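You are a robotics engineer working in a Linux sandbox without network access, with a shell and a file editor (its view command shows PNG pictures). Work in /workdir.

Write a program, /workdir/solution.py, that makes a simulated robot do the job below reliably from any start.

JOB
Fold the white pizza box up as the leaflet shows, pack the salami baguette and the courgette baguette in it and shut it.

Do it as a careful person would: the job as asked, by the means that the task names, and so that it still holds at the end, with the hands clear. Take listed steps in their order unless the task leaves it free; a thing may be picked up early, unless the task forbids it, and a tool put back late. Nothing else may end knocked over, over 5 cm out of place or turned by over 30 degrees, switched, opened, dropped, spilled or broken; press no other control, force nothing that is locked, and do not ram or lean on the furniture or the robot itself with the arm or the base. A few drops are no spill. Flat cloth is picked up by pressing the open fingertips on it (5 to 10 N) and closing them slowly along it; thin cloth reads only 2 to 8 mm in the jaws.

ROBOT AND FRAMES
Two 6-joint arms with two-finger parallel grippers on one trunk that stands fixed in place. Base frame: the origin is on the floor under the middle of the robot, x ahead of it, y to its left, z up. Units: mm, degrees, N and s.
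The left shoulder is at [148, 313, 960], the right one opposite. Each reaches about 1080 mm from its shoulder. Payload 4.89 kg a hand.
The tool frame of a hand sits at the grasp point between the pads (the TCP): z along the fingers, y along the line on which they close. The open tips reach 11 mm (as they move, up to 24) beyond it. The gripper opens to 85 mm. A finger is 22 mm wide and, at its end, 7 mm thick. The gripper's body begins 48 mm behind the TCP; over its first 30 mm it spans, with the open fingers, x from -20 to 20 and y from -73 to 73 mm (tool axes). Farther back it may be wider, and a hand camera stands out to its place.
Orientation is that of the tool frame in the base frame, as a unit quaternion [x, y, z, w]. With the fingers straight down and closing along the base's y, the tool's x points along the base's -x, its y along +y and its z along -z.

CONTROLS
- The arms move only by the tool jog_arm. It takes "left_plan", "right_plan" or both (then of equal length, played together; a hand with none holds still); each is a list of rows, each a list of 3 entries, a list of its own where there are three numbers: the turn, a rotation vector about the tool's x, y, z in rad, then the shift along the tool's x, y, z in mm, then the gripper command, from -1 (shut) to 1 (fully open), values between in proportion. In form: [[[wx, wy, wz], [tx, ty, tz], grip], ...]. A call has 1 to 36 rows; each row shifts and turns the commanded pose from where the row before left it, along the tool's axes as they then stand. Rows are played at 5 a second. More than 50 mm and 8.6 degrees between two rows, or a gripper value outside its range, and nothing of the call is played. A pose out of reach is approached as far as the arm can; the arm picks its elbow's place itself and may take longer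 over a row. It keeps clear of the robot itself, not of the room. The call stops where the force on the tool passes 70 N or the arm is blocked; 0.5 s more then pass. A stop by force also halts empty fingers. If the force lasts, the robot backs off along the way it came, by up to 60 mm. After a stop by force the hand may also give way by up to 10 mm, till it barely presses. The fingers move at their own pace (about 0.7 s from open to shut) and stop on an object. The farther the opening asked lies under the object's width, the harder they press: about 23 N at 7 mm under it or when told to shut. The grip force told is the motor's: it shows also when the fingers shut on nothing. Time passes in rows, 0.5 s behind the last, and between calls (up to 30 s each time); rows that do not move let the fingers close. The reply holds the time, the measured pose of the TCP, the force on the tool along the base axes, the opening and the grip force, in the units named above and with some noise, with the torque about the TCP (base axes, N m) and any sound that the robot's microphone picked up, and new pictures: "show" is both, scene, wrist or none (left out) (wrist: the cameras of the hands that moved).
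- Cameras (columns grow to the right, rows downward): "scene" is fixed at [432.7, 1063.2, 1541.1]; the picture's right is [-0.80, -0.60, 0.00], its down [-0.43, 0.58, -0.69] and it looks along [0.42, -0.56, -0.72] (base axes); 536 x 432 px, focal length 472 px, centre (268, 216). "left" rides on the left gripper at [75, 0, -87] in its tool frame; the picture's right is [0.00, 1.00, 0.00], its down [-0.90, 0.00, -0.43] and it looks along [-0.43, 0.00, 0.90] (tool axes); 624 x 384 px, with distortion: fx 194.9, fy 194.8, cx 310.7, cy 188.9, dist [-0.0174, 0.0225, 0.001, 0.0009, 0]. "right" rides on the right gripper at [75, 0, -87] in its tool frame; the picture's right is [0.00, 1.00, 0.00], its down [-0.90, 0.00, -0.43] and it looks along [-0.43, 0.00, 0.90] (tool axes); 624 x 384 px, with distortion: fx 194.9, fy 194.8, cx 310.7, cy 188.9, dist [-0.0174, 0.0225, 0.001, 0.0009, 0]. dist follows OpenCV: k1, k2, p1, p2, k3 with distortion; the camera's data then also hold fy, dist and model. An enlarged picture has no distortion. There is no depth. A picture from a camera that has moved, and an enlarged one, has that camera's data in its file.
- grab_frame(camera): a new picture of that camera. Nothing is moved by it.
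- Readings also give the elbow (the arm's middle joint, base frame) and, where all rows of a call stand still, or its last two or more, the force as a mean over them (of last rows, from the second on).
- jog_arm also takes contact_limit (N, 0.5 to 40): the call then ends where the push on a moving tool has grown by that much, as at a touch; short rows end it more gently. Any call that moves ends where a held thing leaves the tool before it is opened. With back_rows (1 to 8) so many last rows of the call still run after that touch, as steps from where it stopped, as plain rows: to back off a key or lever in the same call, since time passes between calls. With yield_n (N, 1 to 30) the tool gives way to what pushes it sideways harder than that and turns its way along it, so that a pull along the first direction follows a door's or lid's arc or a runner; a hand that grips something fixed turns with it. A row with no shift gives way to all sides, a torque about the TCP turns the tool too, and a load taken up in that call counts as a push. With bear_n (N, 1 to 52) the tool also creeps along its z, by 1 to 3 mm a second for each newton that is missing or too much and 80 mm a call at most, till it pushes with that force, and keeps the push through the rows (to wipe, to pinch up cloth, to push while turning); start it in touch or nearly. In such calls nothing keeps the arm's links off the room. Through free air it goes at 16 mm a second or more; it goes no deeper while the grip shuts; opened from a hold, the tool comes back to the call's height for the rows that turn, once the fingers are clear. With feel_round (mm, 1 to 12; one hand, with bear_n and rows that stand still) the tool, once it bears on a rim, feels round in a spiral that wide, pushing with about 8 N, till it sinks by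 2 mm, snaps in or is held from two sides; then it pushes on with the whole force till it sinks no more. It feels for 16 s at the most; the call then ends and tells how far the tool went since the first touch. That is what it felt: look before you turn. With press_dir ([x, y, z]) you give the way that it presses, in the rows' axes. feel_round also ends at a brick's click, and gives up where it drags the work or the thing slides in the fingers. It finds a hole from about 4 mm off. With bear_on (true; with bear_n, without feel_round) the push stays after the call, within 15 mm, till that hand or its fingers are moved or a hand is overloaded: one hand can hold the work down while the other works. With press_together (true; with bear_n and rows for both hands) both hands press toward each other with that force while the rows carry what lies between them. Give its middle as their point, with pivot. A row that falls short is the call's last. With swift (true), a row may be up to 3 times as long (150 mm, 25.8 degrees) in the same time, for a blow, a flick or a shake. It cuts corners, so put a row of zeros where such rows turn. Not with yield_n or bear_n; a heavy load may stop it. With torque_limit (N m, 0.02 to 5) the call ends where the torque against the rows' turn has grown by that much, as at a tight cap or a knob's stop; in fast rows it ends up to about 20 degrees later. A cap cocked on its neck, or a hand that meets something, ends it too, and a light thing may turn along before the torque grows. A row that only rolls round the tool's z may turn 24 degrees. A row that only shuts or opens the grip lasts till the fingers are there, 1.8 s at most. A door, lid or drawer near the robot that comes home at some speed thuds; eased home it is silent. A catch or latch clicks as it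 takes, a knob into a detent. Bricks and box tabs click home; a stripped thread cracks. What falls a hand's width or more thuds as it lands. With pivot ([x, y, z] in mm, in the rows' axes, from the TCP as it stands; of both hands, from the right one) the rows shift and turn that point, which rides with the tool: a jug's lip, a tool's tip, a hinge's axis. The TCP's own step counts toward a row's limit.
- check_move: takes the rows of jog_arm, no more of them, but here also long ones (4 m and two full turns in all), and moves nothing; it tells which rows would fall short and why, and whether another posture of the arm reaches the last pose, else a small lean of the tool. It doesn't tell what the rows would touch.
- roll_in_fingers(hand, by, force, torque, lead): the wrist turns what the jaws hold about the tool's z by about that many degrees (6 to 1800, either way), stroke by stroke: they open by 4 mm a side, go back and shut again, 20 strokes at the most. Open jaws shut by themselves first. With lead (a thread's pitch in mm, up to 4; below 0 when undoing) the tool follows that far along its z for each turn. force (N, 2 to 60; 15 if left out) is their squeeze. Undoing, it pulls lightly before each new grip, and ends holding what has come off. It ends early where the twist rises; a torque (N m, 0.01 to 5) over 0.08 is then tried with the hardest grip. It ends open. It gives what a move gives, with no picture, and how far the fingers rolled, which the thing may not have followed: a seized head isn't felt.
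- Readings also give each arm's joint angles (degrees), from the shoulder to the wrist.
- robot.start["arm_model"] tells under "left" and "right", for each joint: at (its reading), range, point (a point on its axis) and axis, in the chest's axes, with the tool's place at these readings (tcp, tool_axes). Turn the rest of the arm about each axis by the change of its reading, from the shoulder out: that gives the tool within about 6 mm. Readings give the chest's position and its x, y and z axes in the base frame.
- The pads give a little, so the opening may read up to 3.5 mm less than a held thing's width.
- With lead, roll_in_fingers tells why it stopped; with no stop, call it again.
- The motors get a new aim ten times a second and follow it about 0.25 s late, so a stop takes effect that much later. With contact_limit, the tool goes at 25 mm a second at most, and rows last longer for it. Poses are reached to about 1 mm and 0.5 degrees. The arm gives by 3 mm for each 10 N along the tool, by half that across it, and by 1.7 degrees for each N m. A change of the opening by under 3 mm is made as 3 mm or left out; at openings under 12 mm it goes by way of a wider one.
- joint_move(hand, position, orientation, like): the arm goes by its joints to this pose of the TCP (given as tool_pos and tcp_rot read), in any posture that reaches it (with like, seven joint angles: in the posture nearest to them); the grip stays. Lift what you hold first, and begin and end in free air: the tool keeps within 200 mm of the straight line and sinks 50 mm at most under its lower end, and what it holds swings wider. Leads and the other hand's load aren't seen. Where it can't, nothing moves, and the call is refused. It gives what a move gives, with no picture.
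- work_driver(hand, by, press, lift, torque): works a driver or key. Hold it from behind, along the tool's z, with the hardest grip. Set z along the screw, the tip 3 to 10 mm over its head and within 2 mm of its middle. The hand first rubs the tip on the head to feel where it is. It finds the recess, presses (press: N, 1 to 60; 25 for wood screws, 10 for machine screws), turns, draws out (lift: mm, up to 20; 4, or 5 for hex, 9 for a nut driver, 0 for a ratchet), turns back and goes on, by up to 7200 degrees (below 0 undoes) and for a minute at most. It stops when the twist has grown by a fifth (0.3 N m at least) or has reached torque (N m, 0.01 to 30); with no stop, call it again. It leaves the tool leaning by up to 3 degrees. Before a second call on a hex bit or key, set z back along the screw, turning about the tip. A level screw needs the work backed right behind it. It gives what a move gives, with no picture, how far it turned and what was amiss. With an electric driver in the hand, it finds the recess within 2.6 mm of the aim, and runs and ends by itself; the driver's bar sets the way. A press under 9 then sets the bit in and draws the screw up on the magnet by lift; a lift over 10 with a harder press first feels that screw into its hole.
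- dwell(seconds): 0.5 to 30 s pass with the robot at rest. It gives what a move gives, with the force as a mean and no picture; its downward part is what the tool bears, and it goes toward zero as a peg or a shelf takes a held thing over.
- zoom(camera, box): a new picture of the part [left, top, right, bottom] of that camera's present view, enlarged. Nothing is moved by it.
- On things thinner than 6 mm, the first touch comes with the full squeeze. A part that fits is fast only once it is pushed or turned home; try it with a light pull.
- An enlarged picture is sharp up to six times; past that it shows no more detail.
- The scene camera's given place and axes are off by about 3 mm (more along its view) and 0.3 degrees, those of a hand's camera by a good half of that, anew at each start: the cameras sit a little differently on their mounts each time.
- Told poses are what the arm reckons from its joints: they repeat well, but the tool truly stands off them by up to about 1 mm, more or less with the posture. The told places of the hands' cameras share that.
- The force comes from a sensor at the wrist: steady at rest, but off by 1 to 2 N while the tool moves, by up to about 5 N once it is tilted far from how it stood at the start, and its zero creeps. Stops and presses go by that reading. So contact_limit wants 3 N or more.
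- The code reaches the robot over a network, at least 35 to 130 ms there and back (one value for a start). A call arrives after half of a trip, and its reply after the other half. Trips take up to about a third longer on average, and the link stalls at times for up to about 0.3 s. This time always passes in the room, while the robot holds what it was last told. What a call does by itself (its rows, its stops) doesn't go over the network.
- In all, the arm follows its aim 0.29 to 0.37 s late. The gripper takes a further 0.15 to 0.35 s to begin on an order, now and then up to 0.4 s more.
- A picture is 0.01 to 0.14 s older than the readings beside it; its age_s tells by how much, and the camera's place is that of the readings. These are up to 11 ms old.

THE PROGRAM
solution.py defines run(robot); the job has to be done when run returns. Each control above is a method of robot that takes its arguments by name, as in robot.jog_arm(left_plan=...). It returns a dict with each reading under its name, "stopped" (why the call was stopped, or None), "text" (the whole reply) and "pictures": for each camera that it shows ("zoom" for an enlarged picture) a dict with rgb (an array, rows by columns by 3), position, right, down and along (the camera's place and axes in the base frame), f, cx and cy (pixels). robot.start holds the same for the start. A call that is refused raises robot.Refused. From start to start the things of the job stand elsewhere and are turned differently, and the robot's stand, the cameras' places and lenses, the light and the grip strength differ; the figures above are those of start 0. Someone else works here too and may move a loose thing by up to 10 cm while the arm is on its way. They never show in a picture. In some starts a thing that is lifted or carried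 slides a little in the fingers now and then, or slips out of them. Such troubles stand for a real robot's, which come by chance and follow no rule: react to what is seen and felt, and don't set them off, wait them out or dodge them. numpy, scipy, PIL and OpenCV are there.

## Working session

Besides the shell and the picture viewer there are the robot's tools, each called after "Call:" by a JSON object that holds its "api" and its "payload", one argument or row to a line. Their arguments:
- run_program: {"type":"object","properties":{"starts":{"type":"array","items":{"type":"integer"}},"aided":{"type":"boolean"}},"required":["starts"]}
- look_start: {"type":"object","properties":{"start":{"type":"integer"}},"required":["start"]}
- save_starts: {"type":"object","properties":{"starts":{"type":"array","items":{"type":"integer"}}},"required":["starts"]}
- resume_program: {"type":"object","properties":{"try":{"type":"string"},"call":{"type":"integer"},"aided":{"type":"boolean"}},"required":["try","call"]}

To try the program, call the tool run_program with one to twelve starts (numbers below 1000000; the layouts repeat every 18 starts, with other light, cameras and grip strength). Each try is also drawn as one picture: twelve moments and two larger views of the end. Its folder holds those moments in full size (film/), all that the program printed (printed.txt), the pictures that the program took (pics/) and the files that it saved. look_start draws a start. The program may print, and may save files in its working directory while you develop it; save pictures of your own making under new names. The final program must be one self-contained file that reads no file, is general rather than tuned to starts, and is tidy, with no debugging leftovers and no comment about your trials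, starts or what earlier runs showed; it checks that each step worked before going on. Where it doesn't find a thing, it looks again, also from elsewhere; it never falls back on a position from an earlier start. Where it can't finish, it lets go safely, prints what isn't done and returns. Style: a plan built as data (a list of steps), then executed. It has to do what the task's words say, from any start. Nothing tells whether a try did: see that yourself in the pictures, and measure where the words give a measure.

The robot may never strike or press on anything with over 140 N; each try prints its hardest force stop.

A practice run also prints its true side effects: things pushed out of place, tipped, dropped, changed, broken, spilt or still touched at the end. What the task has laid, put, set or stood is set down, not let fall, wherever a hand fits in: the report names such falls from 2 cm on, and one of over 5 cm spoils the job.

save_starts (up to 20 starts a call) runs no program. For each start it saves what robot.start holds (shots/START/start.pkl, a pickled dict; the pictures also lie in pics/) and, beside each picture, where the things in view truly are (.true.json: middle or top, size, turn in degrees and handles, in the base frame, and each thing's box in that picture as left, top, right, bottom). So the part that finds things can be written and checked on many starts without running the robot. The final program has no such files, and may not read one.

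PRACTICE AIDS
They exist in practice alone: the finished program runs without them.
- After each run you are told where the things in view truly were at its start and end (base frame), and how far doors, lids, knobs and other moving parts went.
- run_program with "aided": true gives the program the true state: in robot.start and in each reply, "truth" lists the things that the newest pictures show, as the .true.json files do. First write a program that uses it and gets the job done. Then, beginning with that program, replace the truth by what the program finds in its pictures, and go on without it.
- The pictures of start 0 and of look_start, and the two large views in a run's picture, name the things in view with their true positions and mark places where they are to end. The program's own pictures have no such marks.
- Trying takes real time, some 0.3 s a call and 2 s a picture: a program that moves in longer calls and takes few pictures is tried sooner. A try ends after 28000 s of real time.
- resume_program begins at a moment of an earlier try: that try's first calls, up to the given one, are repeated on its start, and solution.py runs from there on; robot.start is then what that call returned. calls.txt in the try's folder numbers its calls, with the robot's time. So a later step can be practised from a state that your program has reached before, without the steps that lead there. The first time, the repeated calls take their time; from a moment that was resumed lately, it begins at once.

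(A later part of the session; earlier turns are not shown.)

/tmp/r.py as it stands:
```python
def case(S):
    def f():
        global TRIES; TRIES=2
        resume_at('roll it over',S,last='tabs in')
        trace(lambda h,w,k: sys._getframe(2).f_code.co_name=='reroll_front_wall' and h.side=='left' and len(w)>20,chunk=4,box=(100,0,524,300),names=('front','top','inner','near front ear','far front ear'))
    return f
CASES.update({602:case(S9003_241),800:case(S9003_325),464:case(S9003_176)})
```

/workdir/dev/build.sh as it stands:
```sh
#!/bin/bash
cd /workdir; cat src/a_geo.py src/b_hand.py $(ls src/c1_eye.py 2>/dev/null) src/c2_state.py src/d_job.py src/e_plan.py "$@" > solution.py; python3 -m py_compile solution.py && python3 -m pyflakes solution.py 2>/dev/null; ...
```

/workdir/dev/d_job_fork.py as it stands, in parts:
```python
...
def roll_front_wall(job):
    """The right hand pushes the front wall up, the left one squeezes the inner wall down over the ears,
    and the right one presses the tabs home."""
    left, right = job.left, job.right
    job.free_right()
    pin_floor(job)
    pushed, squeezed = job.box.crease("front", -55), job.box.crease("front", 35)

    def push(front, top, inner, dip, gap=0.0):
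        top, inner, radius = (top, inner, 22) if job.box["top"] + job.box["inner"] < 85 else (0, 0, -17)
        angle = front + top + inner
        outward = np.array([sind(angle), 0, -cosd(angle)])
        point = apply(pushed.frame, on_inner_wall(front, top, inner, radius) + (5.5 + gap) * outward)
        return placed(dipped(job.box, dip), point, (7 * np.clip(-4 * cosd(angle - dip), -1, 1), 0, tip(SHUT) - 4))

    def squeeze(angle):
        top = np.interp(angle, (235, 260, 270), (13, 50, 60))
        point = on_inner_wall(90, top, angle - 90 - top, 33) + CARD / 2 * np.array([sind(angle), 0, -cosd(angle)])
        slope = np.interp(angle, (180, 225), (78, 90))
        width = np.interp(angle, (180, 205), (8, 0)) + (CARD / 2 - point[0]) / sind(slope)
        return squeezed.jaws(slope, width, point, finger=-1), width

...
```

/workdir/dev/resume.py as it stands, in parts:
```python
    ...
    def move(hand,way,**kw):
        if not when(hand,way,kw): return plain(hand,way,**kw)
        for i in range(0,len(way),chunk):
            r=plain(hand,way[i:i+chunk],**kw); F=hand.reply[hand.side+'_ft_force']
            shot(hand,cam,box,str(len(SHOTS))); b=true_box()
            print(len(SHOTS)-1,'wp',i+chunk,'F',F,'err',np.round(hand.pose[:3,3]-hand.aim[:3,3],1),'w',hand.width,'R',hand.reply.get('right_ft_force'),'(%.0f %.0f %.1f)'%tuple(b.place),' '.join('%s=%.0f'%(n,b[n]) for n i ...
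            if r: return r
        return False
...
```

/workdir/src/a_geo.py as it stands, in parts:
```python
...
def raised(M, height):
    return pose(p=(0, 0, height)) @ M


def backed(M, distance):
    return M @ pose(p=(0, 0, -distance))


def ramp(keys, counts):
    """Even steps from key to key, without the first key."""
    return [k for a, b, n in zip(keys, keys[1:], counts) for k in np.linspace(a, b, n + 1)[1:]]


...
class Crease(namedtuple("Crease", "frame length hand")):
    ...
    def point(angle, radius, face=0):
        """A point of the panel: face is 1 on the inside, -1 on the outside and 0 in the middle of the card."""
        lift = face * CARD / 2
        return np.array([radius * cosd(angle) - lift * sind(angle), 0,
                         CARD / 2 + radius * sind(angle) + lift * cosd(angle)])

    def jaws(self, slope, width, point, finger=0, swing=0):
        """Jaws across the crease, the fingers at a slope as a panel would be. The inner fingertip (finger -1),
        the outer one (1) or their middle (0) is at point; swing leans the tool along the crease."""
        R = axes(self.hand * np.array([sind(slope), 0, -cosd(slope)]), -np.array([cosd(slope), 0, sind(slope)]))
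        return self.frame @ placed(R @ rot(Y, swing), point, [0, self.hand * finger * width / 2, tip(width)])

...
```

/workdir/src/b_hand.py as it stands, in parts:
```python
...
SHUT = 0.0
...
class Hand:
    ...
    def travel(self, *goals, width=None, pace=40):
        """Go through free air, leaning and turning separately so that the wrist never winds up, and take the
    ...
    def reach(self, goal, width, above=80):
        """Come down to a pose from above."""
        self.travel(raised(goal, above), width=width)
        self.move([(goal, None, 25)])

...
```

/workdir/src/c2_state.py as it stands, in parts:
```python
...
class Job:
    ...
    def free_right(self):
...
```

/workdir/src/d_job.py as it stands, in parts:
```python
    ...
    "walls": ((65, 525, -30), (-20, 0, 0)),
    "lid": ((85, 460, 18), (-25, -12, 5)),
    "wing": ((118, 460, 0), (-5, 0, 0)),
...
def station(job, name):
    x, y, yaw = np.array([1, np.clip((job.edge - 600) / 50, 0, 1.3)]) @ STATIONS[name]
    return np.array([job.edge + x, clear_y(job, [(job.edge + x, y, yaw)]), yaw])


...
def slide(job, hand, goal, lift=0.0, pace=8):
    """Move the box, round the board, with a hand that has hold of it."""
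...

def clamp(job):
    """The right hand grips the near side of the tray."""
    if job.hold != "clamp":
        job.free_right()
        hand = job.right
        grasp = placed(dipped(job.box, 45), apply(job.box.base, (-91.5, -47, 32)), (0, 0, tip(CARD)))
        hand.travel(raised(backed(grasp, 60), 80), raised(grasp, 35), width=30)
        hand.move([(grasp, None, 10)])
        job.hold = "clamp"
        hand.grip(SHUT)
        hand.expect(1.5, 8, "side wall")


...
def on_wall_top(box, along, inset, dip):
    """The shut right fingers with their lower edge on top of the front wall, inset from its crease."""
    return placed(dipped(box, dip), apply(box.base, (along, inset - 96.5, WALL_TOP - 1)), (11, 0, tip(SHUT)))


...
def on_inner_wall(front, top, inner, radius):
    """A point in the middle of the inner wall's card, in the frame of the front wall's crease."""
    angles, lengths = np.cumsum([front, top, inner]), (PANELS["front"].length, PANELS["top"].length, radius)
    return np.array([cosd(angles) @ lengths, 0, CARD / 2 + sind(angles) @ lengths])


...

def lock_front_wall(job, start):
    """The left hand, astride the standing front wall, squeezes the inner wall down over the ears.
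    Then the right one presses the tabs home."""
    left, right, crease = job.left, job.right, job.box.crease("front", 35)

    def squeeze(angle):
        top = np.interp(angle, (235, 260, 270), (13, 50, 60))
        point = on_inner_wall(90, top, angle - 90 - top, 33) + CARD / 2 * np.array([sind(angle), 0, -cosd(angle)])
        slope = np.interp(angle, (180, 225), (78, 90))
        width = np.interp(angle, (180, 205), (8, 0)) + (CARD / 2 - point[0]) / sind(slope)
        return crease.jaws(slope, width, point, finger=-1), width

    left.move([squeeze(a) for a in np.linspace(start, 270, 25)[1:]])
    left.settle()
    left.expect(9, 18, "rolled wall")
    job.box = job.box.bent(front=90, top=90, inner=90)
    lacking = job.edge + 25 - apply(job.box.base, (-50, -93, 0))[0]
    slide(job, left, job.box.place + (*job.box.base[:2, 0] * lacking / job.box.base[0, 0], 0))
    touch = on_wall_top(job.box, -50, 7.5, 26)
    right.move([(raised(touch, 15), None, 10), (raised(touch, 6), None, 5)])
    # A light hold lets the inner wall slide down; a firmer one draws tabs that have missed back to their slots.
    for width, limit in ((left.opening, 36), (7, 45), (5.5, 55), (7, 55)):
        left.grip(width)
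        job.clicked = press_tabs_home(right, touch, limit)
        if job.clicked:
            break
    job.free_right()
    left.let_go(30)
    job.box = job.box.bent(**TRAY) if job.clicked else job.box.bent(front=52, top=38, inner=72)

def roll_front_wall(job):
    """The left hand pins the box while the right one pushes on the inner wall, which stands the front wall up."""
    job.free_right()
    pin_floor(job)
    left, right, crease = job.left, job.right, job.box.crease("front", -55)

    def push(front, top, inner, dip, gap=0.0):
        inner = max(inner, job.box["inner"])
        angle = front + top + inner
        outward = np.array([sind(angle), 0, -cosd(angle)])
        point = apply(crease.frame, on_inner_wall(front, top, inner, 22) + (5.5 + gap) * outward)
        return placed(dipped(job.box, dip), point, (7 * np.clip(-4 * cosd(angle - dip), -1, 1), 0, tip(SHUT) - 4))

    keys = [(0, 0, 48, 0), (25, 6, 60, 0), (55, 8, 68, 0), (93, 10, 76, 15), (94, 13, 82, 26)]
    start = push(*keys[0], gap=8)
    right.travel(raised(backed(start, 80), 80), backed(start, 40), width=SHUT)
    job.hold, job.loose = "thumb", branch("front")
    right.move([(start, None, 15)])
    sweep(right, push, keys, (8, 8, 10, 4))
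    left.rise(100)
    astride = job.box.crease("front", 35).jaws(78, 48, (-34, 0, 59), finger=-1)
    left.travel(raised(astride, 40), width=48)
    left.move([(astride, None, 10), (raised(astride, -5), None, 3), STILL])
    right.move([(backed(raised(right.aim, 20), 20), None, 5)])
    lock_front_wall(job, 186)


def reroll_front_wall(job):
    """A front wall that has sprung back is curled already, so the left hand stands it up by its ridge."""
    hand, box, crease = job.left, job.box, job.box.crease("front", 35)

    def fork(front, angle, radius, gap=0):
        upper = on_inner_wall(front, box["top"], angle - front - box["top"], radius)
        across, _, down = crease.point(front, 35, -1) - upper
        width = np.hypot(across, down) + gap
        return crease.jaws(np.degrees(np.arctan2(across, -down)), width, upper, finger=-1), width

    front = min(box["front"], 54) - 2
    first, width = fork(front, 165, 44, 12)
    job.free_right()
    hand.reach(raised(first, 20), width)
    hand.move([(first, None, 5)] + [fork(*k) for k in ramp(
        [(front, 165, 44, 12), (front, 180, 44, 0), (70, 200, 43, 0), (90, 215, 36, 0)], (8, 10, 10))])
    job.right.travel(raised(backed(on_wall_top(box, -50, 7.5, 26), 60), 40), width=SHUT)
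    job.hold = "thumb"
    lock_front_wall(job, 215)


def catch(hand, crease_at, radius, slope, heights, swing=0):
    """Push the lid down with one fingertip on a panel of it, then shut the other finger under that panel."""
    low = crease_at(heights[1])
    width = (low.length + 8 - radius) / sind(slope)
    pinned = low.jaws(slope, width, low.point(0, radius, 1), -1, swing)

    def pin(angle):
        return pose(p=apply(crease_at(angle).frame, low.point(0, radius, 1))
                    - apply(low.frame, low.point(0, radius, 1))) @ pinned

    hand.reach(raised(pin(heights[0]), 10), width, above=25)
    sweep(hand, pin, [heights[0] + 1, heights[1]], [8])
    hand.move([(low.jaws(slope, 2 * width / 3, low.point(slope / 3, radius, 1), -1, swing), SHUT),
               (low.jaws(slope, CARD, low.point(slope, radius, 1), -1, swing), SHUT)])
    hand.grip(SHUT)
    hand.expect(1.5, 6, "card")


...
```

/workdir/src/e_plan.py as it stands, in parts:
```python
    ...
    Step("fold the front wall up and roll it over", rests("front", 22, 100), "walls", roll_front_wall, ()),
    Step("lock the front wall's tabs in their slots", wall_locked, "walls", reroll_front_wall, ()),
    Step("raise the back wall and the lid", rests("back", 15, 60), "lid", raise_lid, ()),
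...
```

```bash
cd /workdir && cat runs/080_*/log.txt | cut -c1-200 | sed 's/near front ear.*//;s/ R [^(]*/ /'
```

```text
[3] t=605 (663.9 525.3 -30.2) L0.58 err -0.1 0.3 -0.3 front=56/0 top=32/39 inner=75/71
0 wp 4 F [-1.6, 0.4, 1.4] err [1.1 0.1 0.5] w 51.5 (664 525 -29.9) front=51 top=41 inner=78 
1 wp 8 F [0.1, 0.0, 4.5] err [ 0.5 -0.6  1.7] w 44.3 (664 526 -30.2) front=52 top=40 inner=83 
2 wp 12 F [-3.5, -1.2, 8.9] err [ 0.6 -0.6  3.5] w 43.2 (664 526 -29.9) front=60 top=28 inner=94 
3 wp 16 F [-3.7, -3.1, 12.7] err [ 0.6 -1.2  5.6] w 43.2 (665 526 -29.9) front=65 top=24 inner=96 
4 wp 20 F [-2.7, -4.8, 20.1] err [ 1.1 -1.9  8.7] w 42.8 (667 529 -29.9) front=67 top=19 inner=100 
5 wp 24 F [-2.8, -2.8, 21.1] err [ 1.9 -0.7 10.2] w 42.8 (669 533 -29.9) front=69 top=20 inner=98 
6 wp 28 F [-5.2, -7.0, 29.9] err [ 1.6 -1.6 12.2] w 42.5 (670 534 -29.9) front=70 top=26 inner=92 
7 wp 32 F [-6.0, -7.6, 30.0] err [ 1.3 -2.3 12.7] w 42.1 (670 534 -29.9) front=70 top=26 inner=91 
Trying to lock the front wall's tabs in their slots: the left hand fell short of its goal.
[30] t=656 (670.7 534.7 -30.0) L0.41 err 0.7 -0.3 -0.1 front=55 top=32/39 inner=76/72
8 wp 4 F [-1.1, 0.5, 1.1] err [-0.5 -0.8 -0.3] w 51.1 (670 535 -29.9) front=50 top=41 inner=79 
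9 wp 8 F [-2.2, 0.0, 4.7] err [-0.  -0.8  2. ] w 44.3 (671 535 -29.9) front=52 top=38 inner=85 
10 wp 12 F [-1.4, -0.9, 7.1] err [-0.4 -1.3  3.5] w 43.2 (671 535 -29.9) front=58 top=28 inner=94 
11 wp 16 F [-2.7, -2.2, 12.6] err [ 0.1 -1.1  5.7] w 43.2 (671 536 -29.9) front=65 top=23 inner=96 
12 wp 20 F [-4.7, -2.7, 19.5] err [ 0.4 -1.4  8.8] w 43.2 (673 538 -29.9) front=67 top=20 inner=99 
13 wp 24 F [-4.0, -2.1, 23.5] err [ 1.2 -1.1 10.4] w 42.8 (675 541 -29.9) front=70 top=20 inner=97 
14 wp 28 F [-4.9, -7.8, 28.4] err [ 1.  -1.9 12.3] w 41.8 (677 543 -29.9) front=71 top=22 inner=94 
15 wp 32 F [-6.7, -7.4, 28.5] err [ 0.8 -2.1 13.1] w 41.8 (677 543 -29.9) front=72 top=24 inner=92 
Trying to lock the front wall's tabs in their slots: the left hand fell short of its goal.
[57] t=718 (677.9 545.5 -29.7) L0.41 err 0.9 -0.5 0.2 front=56/52 top=28/38 inner=79/72
Stopped: could not lock the front wall's tabs in their slots. Not done: lock the front wall's tabs in their slots.
```

```bash
cd /workdir && python3 - <<'E'
p='src/d_job.py'; s=open(p).read()
s=s.replace("def clamp(job):","def clamp(job, y=-47):").replace("(-91.5, -47, 32)","(-91.5, y, 32)")
s=s.replace("def lock_front_wall(job, start):","def lock_front_wall(job, crease, start):").replace('''    left, right, crease = job.left, job.right, job.box.crease("front", 35)
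''','''    left, right = job.left, job.right
''')
a=s.index("def roll_front_wall"); b=s.index("def reroll_front_wall"); c=s.index("def catch(")
roll=s[a:b].replace('''    left, right, crease = job.left, job.right, job.box.crease("front", -55)
''','''    left, right = job.left, job.right
    pushed, squeezed = job.box.crease("front", -55), job.box.crease("front", 35)
''').replace("crease.frame","pushed.frame").replace('job.box.crease("front", 35).jaws','squeezed.jaws').replace("lock_front_wall(job, 186)","lock_front_wall(job, squeezed, 186)")
s=s[:a]+roll+'''def reroll_front_wall(job):
    """A front wall that has sprung back is curled already, so the left hand stands it up by its ridge."""
    clamp(job, -15)
    hand, box, crease = job.left, job.box, job.box.crease("front", 65)

    def fork(front, angle, radius, gap=0):
        upper = on_inner_wall(front, box["top"], angle - front - box["top"], radius)
        across, _, down = crease.point(front, 35, -1) - upper
        width = np.hypot(across, down) + gap
        return crease.jaws(np.degrees(np.arctan2(across, -down)), width, upper, finger=-1), width

    low = min(box["front"], 54) - 4
    keys = [(low, low + 112, 38, 12), (low, low + 112, 38, 0), (80, 190, 38, 0), (90, 205, 33, 0)]
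    first, width = fork(*keys[0])
    hand.reach(backed(first, 30), width)
    hand.move([(first, None, 5)] + [fork(*k) for k in ramp(keys, (4, 12, 6))])
    job.free_right()
    job.right.travel(raised(backed(on_wall_top(box, -50, 7.5, 26), 60), 40), width=SHUT)
    job.hold = "thumb"
    lock_front_wall(job, crease, 205)


'''+s[c:]
open(p,'w').write(s)
E
dev/build.sh dev/shim.py dev/resume.py /tmp/s.py /tmp/r.py
```

```text
(no output)
```

Call:
{"api": "resume_program", "payload": {
  "try": "071_start9003",
  "call": 241,
  "aided": true
}}

```text
start 9003: the program ran to its end; ended at 623 s after 11 calls; force stops 0; side effects: none; picture: runs/081_start9003/film.png
truly, at the start (base frame, mm): white pizza box middle [796.0, 499.0, 741.0], turned 18.0 degrees; salami baguette middle [748.0, 189.0, 763.0], turned 172.0 degrees; white pizza box inside top [795.0, 501.0, 743.0], turned 18.0 degrees; courgette baguette middle [728.0, 99.0, 763.0], turned 164.0 degrees; white pizza box left back ear middle [648.0, 577.0, 741.0], turned to 0.0 degrees (shut 90.0, open 0.0); white pizza box left lid wing middle [620.0, 693.0, 741.0], turned to 0.0 degrees (shut 90.0, open 0.0); white pizza box left side middle [686.0, 462.0, 741.0], turned to 0.0 degrees (shut 90.0, open 0.0); red plug middle [756.0, -58.0, 747.0], turned -81.0 degrees; white pizza box lid middle [721.0, 723.0, 741.0], turned to 0.0 degrees (shut 90.0, open 0.0); white pizza box back wall middle [757.0, 614.0, 741.0], turned to -0.0 degrees (shut 90.0, open 0.0); serving board middle [738.0, 145.0, 746.0], turned 167.0 degrees; yellow plug middle [758.0, -198.0, 747.0], turned -81.0 degrees; white pizza box lid flap middle [686.0, 829.0, 741.0], turned to 0.0 degrees (shut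 90.0, open 0.0); white pizza box left front ear middle [725.0, 346.0, 741.0], turned to -0.0 degrees (shut 90.0, open 0.0)
truly, at the end (base frame, mm): white pizza box middle [664.0, 525.0, 742.0], turned -30.0 degrees; salami baguette middle [748.0, 189.0, 763.0], turned 172.0 degrees; white pizza box inside top [665.0, 527.0, 743.0], turned -30.0 degrees; courgette baguette middle [728.0, 99.0, 763.0], turned 164.0 degrees; white pizza box left front ear middle [562.0, 476.0, 767.0], turned to 88.5 degrees (shut 90.0, open 0.0); white pizza box left side middle [584.0, 572.0, 766.0], turned to 86.8 degrees (shut 90.0, open 0.0); white pizza box inner wall middle [612.0, 436.0, 793.0], turned to 71.4 degrees (shut 90.0, open 0.0); white pizza box wall top middle [601.0, 416.0, 783.0], turned to 39.1 degrees (shut 90.0, open 0.0); white pizza box front wall middle [608.0, 429.0, 761.0], turned to 52.2 degrees (shut 90.0, open 0.0); white pizza box left back ear middle [654.0, 639.0, 767.0], turned to 90.5 degrees (shut 90.0, open 0.0); white pizza box right front ear middle [671.0, 412.0, 766.0], turned to 88.5 degrees (shut 90.0, open 0.0); white pizza box right side middle [744.0, 479.0, 766.0], turned to 88.1 degrees (shut 90.0, open 0.0); white pizza box back wall middle [725.0, 630.0, 742.0], turned to -0.1 degrees (shut 90.0, open 0.0); white pizza box right back ear middle [767.0, 573.0, 766.0], turned to 89.9 degrees (shut 90.0, open 0.0); white pizza box left lid wing middle [692.0, 785.0, 742.0], turned to 1.3 degrees (shut 90.0, open 0.0); white pizza box lid middle [782.0, 730.0, 741.0], turned to 0.1 degrees (shut 90.0, open 0.0)
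truly, parts that move: white pizza box left back ear turns from 90 (shut) to 0 (open) degrees: 0 at the start, 0 to 90.5 on the way, 90.5 at the end; white pizza box left lid wing turns from 90 (shut) to 0 (open) degrees: 0 at the start, 0 to 1.3 on the way, 1.3 at the end; white pizza box left side turns from 90 (shut) to 0 (open) degrees: 0 at the start, 0 to 86.8 on the way, 86.8 at the end; white pizza box lid turns from 90 (shut) to 0 (open) degrees: 0 at the start, 0 to 0.1 on the way, 0.1 at the end; white pizza box back wall turns from 90 (shut) to 0 (open) degrees: -0 at the start, -0.1 to -0 on the way, -0.1 at the end; white pizza box lid flap turns from 90 (shut) to 0 (open) degrees: 0 at the start, 0 to 0 on the way, 0 at the end; white pizza box left front ear turns from 90 (shut) to 0 (open) degrees: -0 at the start, -0 to 88.5 on the way, 88.5 at the end; white pizza box right back ear turns from 90 (shut) to 0 (open) degrees: 89.9 at the start, 89.9 to 89.9 on the way, 89.9 at the end
Trying to lock the front wall's tabs in their slots: the right hand fell short of its goal.
Trying to lock the front wall's tabs in their slots: the right hand fell short of its goal.
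Stopped: could not lock the front wall's tabs in their slots. Not done: lock the front wall's tabs in their slots.
```

```bash
cd /workdir && cat runs/081_*/log.txt | cut -c1-200 | sed 's/near front ear.*//;s/ R [^(]*/ /' | head -50
```

```text
[3] t=605 (663.9 525.3 -30.2) L0.58 err -0.1 0.3 -0.3 front=56/0 top=32/39 inner=75/71
   [4] right hand out of reach, approached as far as the arm can row 19 (row 19: joint 3 at its end (1 is at the shoulder); short by 11.0 mm and 0.0 degrees)
Trying to lock the front wall's tabs in their slots: the right hand fell short of its goal.
[7] t=616 (663.8 525.3 -30.2) L0.54 err -0.2 0.3 -0.3 front=56/52 top=32/39 inner=75/71
   [8] right hand out of reach, approached as far as the arm can row 4 (row 4: joint 3 at its end (1 is at the shoulder); short by 12.0 mm and 0.0 degrees)
Trying to lock the front wall's tabs in their slots: the right hand fell short of its goal.
[11] t=623 (663.8 525.3 -30.2) L0.54 err -0.2 0.3 -0.3 front=56/52 top=32/39 inner=75/71
Stopped: could not lock the front wall's tabs in their slots. Not done: lock the front wall's tabs in their slots.
```

```bash
cd /workdir && python3 - <<'E'
p='src/d_job.py'; s=open(p).read()
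s=s.replace('''    "lid": ((85, 460, 18)''','''    "tabs": ((115, 498, -30), (0, -12, 0)),
    "lid": ((85, 460, 18)''')
a=s.index("    lacking = "); b=s.index("    # A light hold")
s=s[:a]+'''    slide(job, left, station(job, "tabs"))
    touch = on_wall_top(job.box, -50, 7.5, 26)
    if job.hold is None:
        right.travel(raised(backed(touch, 60), 40), width=SHUT)
        job.hold = "thumb"
    right.move([(raised(touch, 15), None, 10), (raised(touch, 6), None, 5)])
'''+s[b:]
s=s.replace('''    job.right.travel(raised(backed(on_wall_top(box, -50, 7.5, 26), 60), 40), width=SHUT)
    job.hold = "thumb"
''','')
open(p,'w').write(s)
p='src/e_plan.py'; s=open(p).read()
s=s.replace('wall_locked, "walls"','wall_locked, "lid"')
open(p,'w').write(s)
E
dev/build.sh dev/shim.py dev/resume.py /tmp/s.py /tmp/r.py
```

```text
(no output)
```

Call:
{"api": "resume_program", "payload": {
  "try": "071_start9003",
  "call": 241,
  "aided": true
}}

```text
start 9003: the program ran to its end; ended at 675 s after 32 calls; force stops 0; side effects: none; picture: runs/082_start9003/film.png
truly, at the start (base frame, mm): white pizza box middle [796.0, 499.0, 741.0], turned 18.0 degrees; salami baguette middle [748.0, 189.0, 763.0], turned 172.0 degrees; white pizza box inside top [795.0, 501.0, 743.0], turned 18.0 degrees; courgette baguette middle [728.0, 99.0, 763.0], turned 164.0 degrees; white pizza box left back ear middle [648.0, 577.0, 741.0], turned to 0.0 degrees (shut 90.0, open 0.0); white pizza box left lid wing middle [620.0, 693.0, 741.0], turned to 0.0 degrees (shut 90.0, open 0.0); white pizza box left side middle [686.0, 462.0, 741.0], turned to 0.0 degrees (shut 90.0, open 0.0); red plug middle [756.0, -58.0, 747.0], turned -81.0 degrees; white pizza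 box lid middle [721.0, 723.0, 741.0], turned to 0.0 degrees (shut 90.0, open 0.0); white pizza box back wall middle [757.0, 614.0, 741.0], turned to -0.0 degrees (shut 90.0, open 0.0); serving board middle [738.0, 145.0, 746.0], turned 167.0 degrees; yellow plug middle [758.0, -198.0, 747.0], turned -81.0 degrees; white pizza box lid flap middle [686.0, 829.0, 741.0], turned to 0.0 degrees (shut 90.0, open 0.0); white pizza box left front ear middle [725.0, 346.0, 741.0], turned to -0.0 degrees (shut 90.0, open 0.0)
truly, at the end (base frame, mm): white pizza box middle [685.0, 459.0, 742.0], turned 18.0 degrees; salami baguette middle [748.0, 189.0, 763.0], turned 172.0 degrees; white pizza box inside top [685.0, 461.0, 743.0], turned 18.0 degrees; courgette baguette middle [728.0, 99.0, 763.0], turned 164.0 degrees; white pizza box right back ear middle [719.0, 568.0, 766.0], turned to 89.9 degrees (shut 90.0, open 0.0); white pizza box left back ear middle [595.0, 528.0, 766.0], turned to 90.5 degrees (shut 90.0, open 0.0); white pizza box right side middle [773.0, 488.0, 766.0], turned to 88.0 degrees (shut 90.0, open 0.0); white pizza box back wall middle [648.0, 574.0, 742.0], turned to -0.0 degrees (shut 90.0, open 0.0); white pizza box lid middle [612.0, 684.0, 741.0], turned to 0.0 degrees (shut 90.0, open 0.0); white pizza box right lid wing middle [712.0, 720.0, 742.0], turned to 0.1 degrees (shut 90.0, open 0.0); white pizza box left side middle [598.0, 431.0, 766.0], turned to 88.6 degrees (shut 90.0, open 0.0); white pizza box inner wall middle [717.0, 361.0, 793.0], turned to 71.3 degrees (shut 90.0, open 0.0); white pizza box right front ear middle [774.0, 389.0, 767.0], turned to 88.5 degrees (shut 90.0, open 0.0); red plug middle [756.0, -58.0, 747.0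], turned -81.0 degrees; white pizza box left lid wing middle [511.0, 654.0, 742.0], turned to 1.3 degrees (shut 90.0, open 0.0); white pizza box wall top middle [724.0, 339.0, 783.0], turned to 39.1 degrees (shut 90.0, open 0.0)
truly, parts that move: white pizza box left back ear turns from 90 (shut) to 0 (open) degrees: 0 at the start, 0 to 90.5 on the way, 90.5 at the end; white pizza box left lid wing turns from 90 (shut) to 0 (open) degrees: 0 at the start, 0 to 1.3 on the way, 1.3 at the end; white pizza box left side turns from 90 (shut) to 0 (open) degrees: 0 at the start, 0 to 89.7 on the way, 88.6 at the end; white pizza box lid turns from 90 (shut) to 0 (open) degrees: 0 at the start, 0 to 0.1 on the way, 0 at the end; white pizza box back wall turns from 90 (shut) to 0 (open) degrees: -0 at the start, -0.2 to -0 on the way, -0 at the end; white pizza box lid flap turns from 90 (shut) to 0 (open) degrees: 0 at the start, 0 to 0 on the way, 0 at the end; white pizza box left front ear turns from 90 (shut) to 0 (open) degrees: -0 at the start, -0 to 88.5 on the way, 88.5 at the end; white pizza box right back ear turns from 90 (shut) to 0 (open) degrees: 89.9 at the start, 89.9 to 89.9 on the way, 89.9 at the end
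Trying to lock the front wall's tabs in their slots: the left hand fell short of its goal.
Stopped: could not lock the front wall's tabs in their slots. Not done: lock the front wall's tabs in their slots.
```

```bash
cd /workdir && cat runs/082_*/log.txt | cut -c1-200 | sed 's/near front ear.*//;s/ R [^(]*/ /' | head -50
```

```text
[3] t=605 (663.9 525.3 -30.2) L0.58 err -0.1 0.3 -0.3 front=56/0 top=32/39 inner=75/71
   [8] holds left side 2.9
[15] t=635 (685.0 458.7 17.9) L0.57 err -0.0 -0.3 -0.2 front=55/52 top=32/39 inner=75/71
   [19] holds right side wall 2.9
   [22] left hand out of reach, approached as far as the arm can row 2 (row 2: the arm would meet the other arm; short by 4.0 mm and 0.0 degrees)
Trying to lock the front wall's tabs in their slots: the left hand fell short of its goal.
[32] t=674 (686.2 458.8 18.0) L0.42 err 1.2 -0.2 -0.1 front=56/52 top=32/39 inner=74/71
Stopped: could not lock the front wall's tabs in their slots. Not done: lock the front wall's tabs in their slots.
```

```bash
cd /workdir && ls src dev && wc -l src/* && cat dev/build.sh && cat src/e_plan.py
```

```text
dev:
brief.sh
build.sh
calib_all.py
d_job_fork.py
e1.py
e10.py
e11.py
e12.py
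e13.py
e14.py
e15.py
e16.py
e17.py
e18.py
e19.py
e2.py
e20.py
e21.py
e22.py
e23.py
e24.py
e25.py
e26.py
e27.py
e28.py
e29.py
e3.py
e4.py
e5.py
e6.py
e7.py
e8.py
e9.py
eval_box.py
eval_food.py
gshow.py
kin.py
lib0.py
maps.py
mock.py
mounts.pkl
ops.py
rect.py
resume.py
shim.py
shim_old.py
state.py
vis.py

src:
a_geo.py
b_hand.py
c1_eye.py
c2_state.py
d_job.py
e_plan.py
  228 src/a_geo.py
  146 src/b_hand.py
  280 src/c1_eye.py
  112 src/c2_state.py
  541 src/d_job.py
   87 src/e_plan.py
 1394 total
#!/bin/bash
cd /workdir; cat src/a_geo.py src/b_hand.py $(ls src/c1_eye.py 2>/dev/null) src/c2_state.py src/d_job.py src/e_plan.py "$@" > solution.py; python3 -m py_compile solution.py && python3 -m pyflakes solution.py 2>/dev/null; true

# ---------------------------------------------------------------- the plan

Step = namedtuple("Step", "what done station do args")


def rests(name, low, high):
    return lambda job: low <= job.box[name] <= high


def all_found(job):
    return bool(job.served)


def calibrated(job):
    return job.mount.any()


def side_overhangs(job):
    return -4 < overhang(job) < 30


def wall_locked(job):
    return job.clicked and job.box["front"] > 80


def packed(name):
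    return lambda job: name in job.packed


def lid_past(angle):
    return lambda job: job.covered and job.box["back"] + job.box["lid"] > angle


PLAN = [
    Step("find the blank, the table's edge and the baguettes", all_found, None, survey, ()),
    Step("measure the table's height and the camera's place", calibrated, None, calibrate, ()),
    Step("bring the blank to the table's edge", side_overhangs, None, drag_blank, ()),
    Step("fold the near side up", rests("near", 85, 95), None, fold_side, ("near",)),
    Step("fold the far side up", rests("far", 85, 95), "walls", fold_side, ("far",)),
    *[Step(f"fold the {ear} in", rests(ear, 88 if "front" in ear else 83, 102), "walls", fold_ear, (ear,))
      for ear in ("far front ear", "far back ear", "near back ear", "near front ear")],
    Step("crease the inner wall", rests("inner", 35, 100), "walls", crease_inner_wall, ()),
    Step("fold the front wall up and roll it over", rests("front", 22, 100), "walls", roll_front_wall, ()),
    Step("lock the front wall's tabs in their slots", wall_locked, "lid", reroll_front_wall, ()),
    Step("raise the back wall and the lid", rests("back", 15, 60), "lid", raise_lid, ()),
    Step("fold the near wing", rests("near wing", 55, 110), "lid", fold_lid_panel, ("near wing", 0, 15, 45, 15, 25, 127)),
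    Step("fold the far wing", rests("far wing", 55, 110), "lid", fold_lid_panel, ("far wing", 15, 13, 55, 12, 25, 127)),
    Step("fold the flap", rests("flap", 58, 80), "lid", fold_lid_panel, ("flap", 0, 20, 50, 10, 4, 118)),
    Step("press the far wing square", rests("far wing", 91, 110), "lid", press_wing, ("far wing",)),
    Step("press the near wing square", rests("near wing", 91, 110), "wing", press_wing, ("near wing",)),
    Step("pack the salami baguette", packed(SALAMI), "filling", pack, (SALAMI,)),
    Step("pack the courgette baguette", packed(COURGETTE), "filling", pack, (COURGETTE,)),
    Step("shut the lid and tuck its flap in", lid_past(170), "filling", shut_lid, ()),
    Step("press the lid home", lid_past(178), None, press_lid, ()),
]
TRIES = 6


def carry_out(job, step):
    """Do a step at its station until its test is passed, looking again after every move."""
    for _ in range(TRIES):
        if step.done(job):
            return
        try:
            if step.station and not lies_at(job, step.station):
                carry(job, step.station)
            else:
                step.do(job, *step.args)
        except Trouble as trouble:
            print(f"Trying to {step.what}: {trouble}.")
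            job.let_go()
        job.look()
    if not step.done(job):
        raise Trouble(f"could not {step.what}")


def run(robot):
    job, pending = Job(robot), list(PLAN)
    try:
        while pending:
            carry_out(job, pending[0])
            pending.pop(0)
        print("The box is folded, packed and shut.")
    except (Trouble, robot.Refused) as trouble:
        print(f"Stopped: {trouble}. Not done: {'; '.join(step.what for step in pending)}.")
    job.let_go()
```

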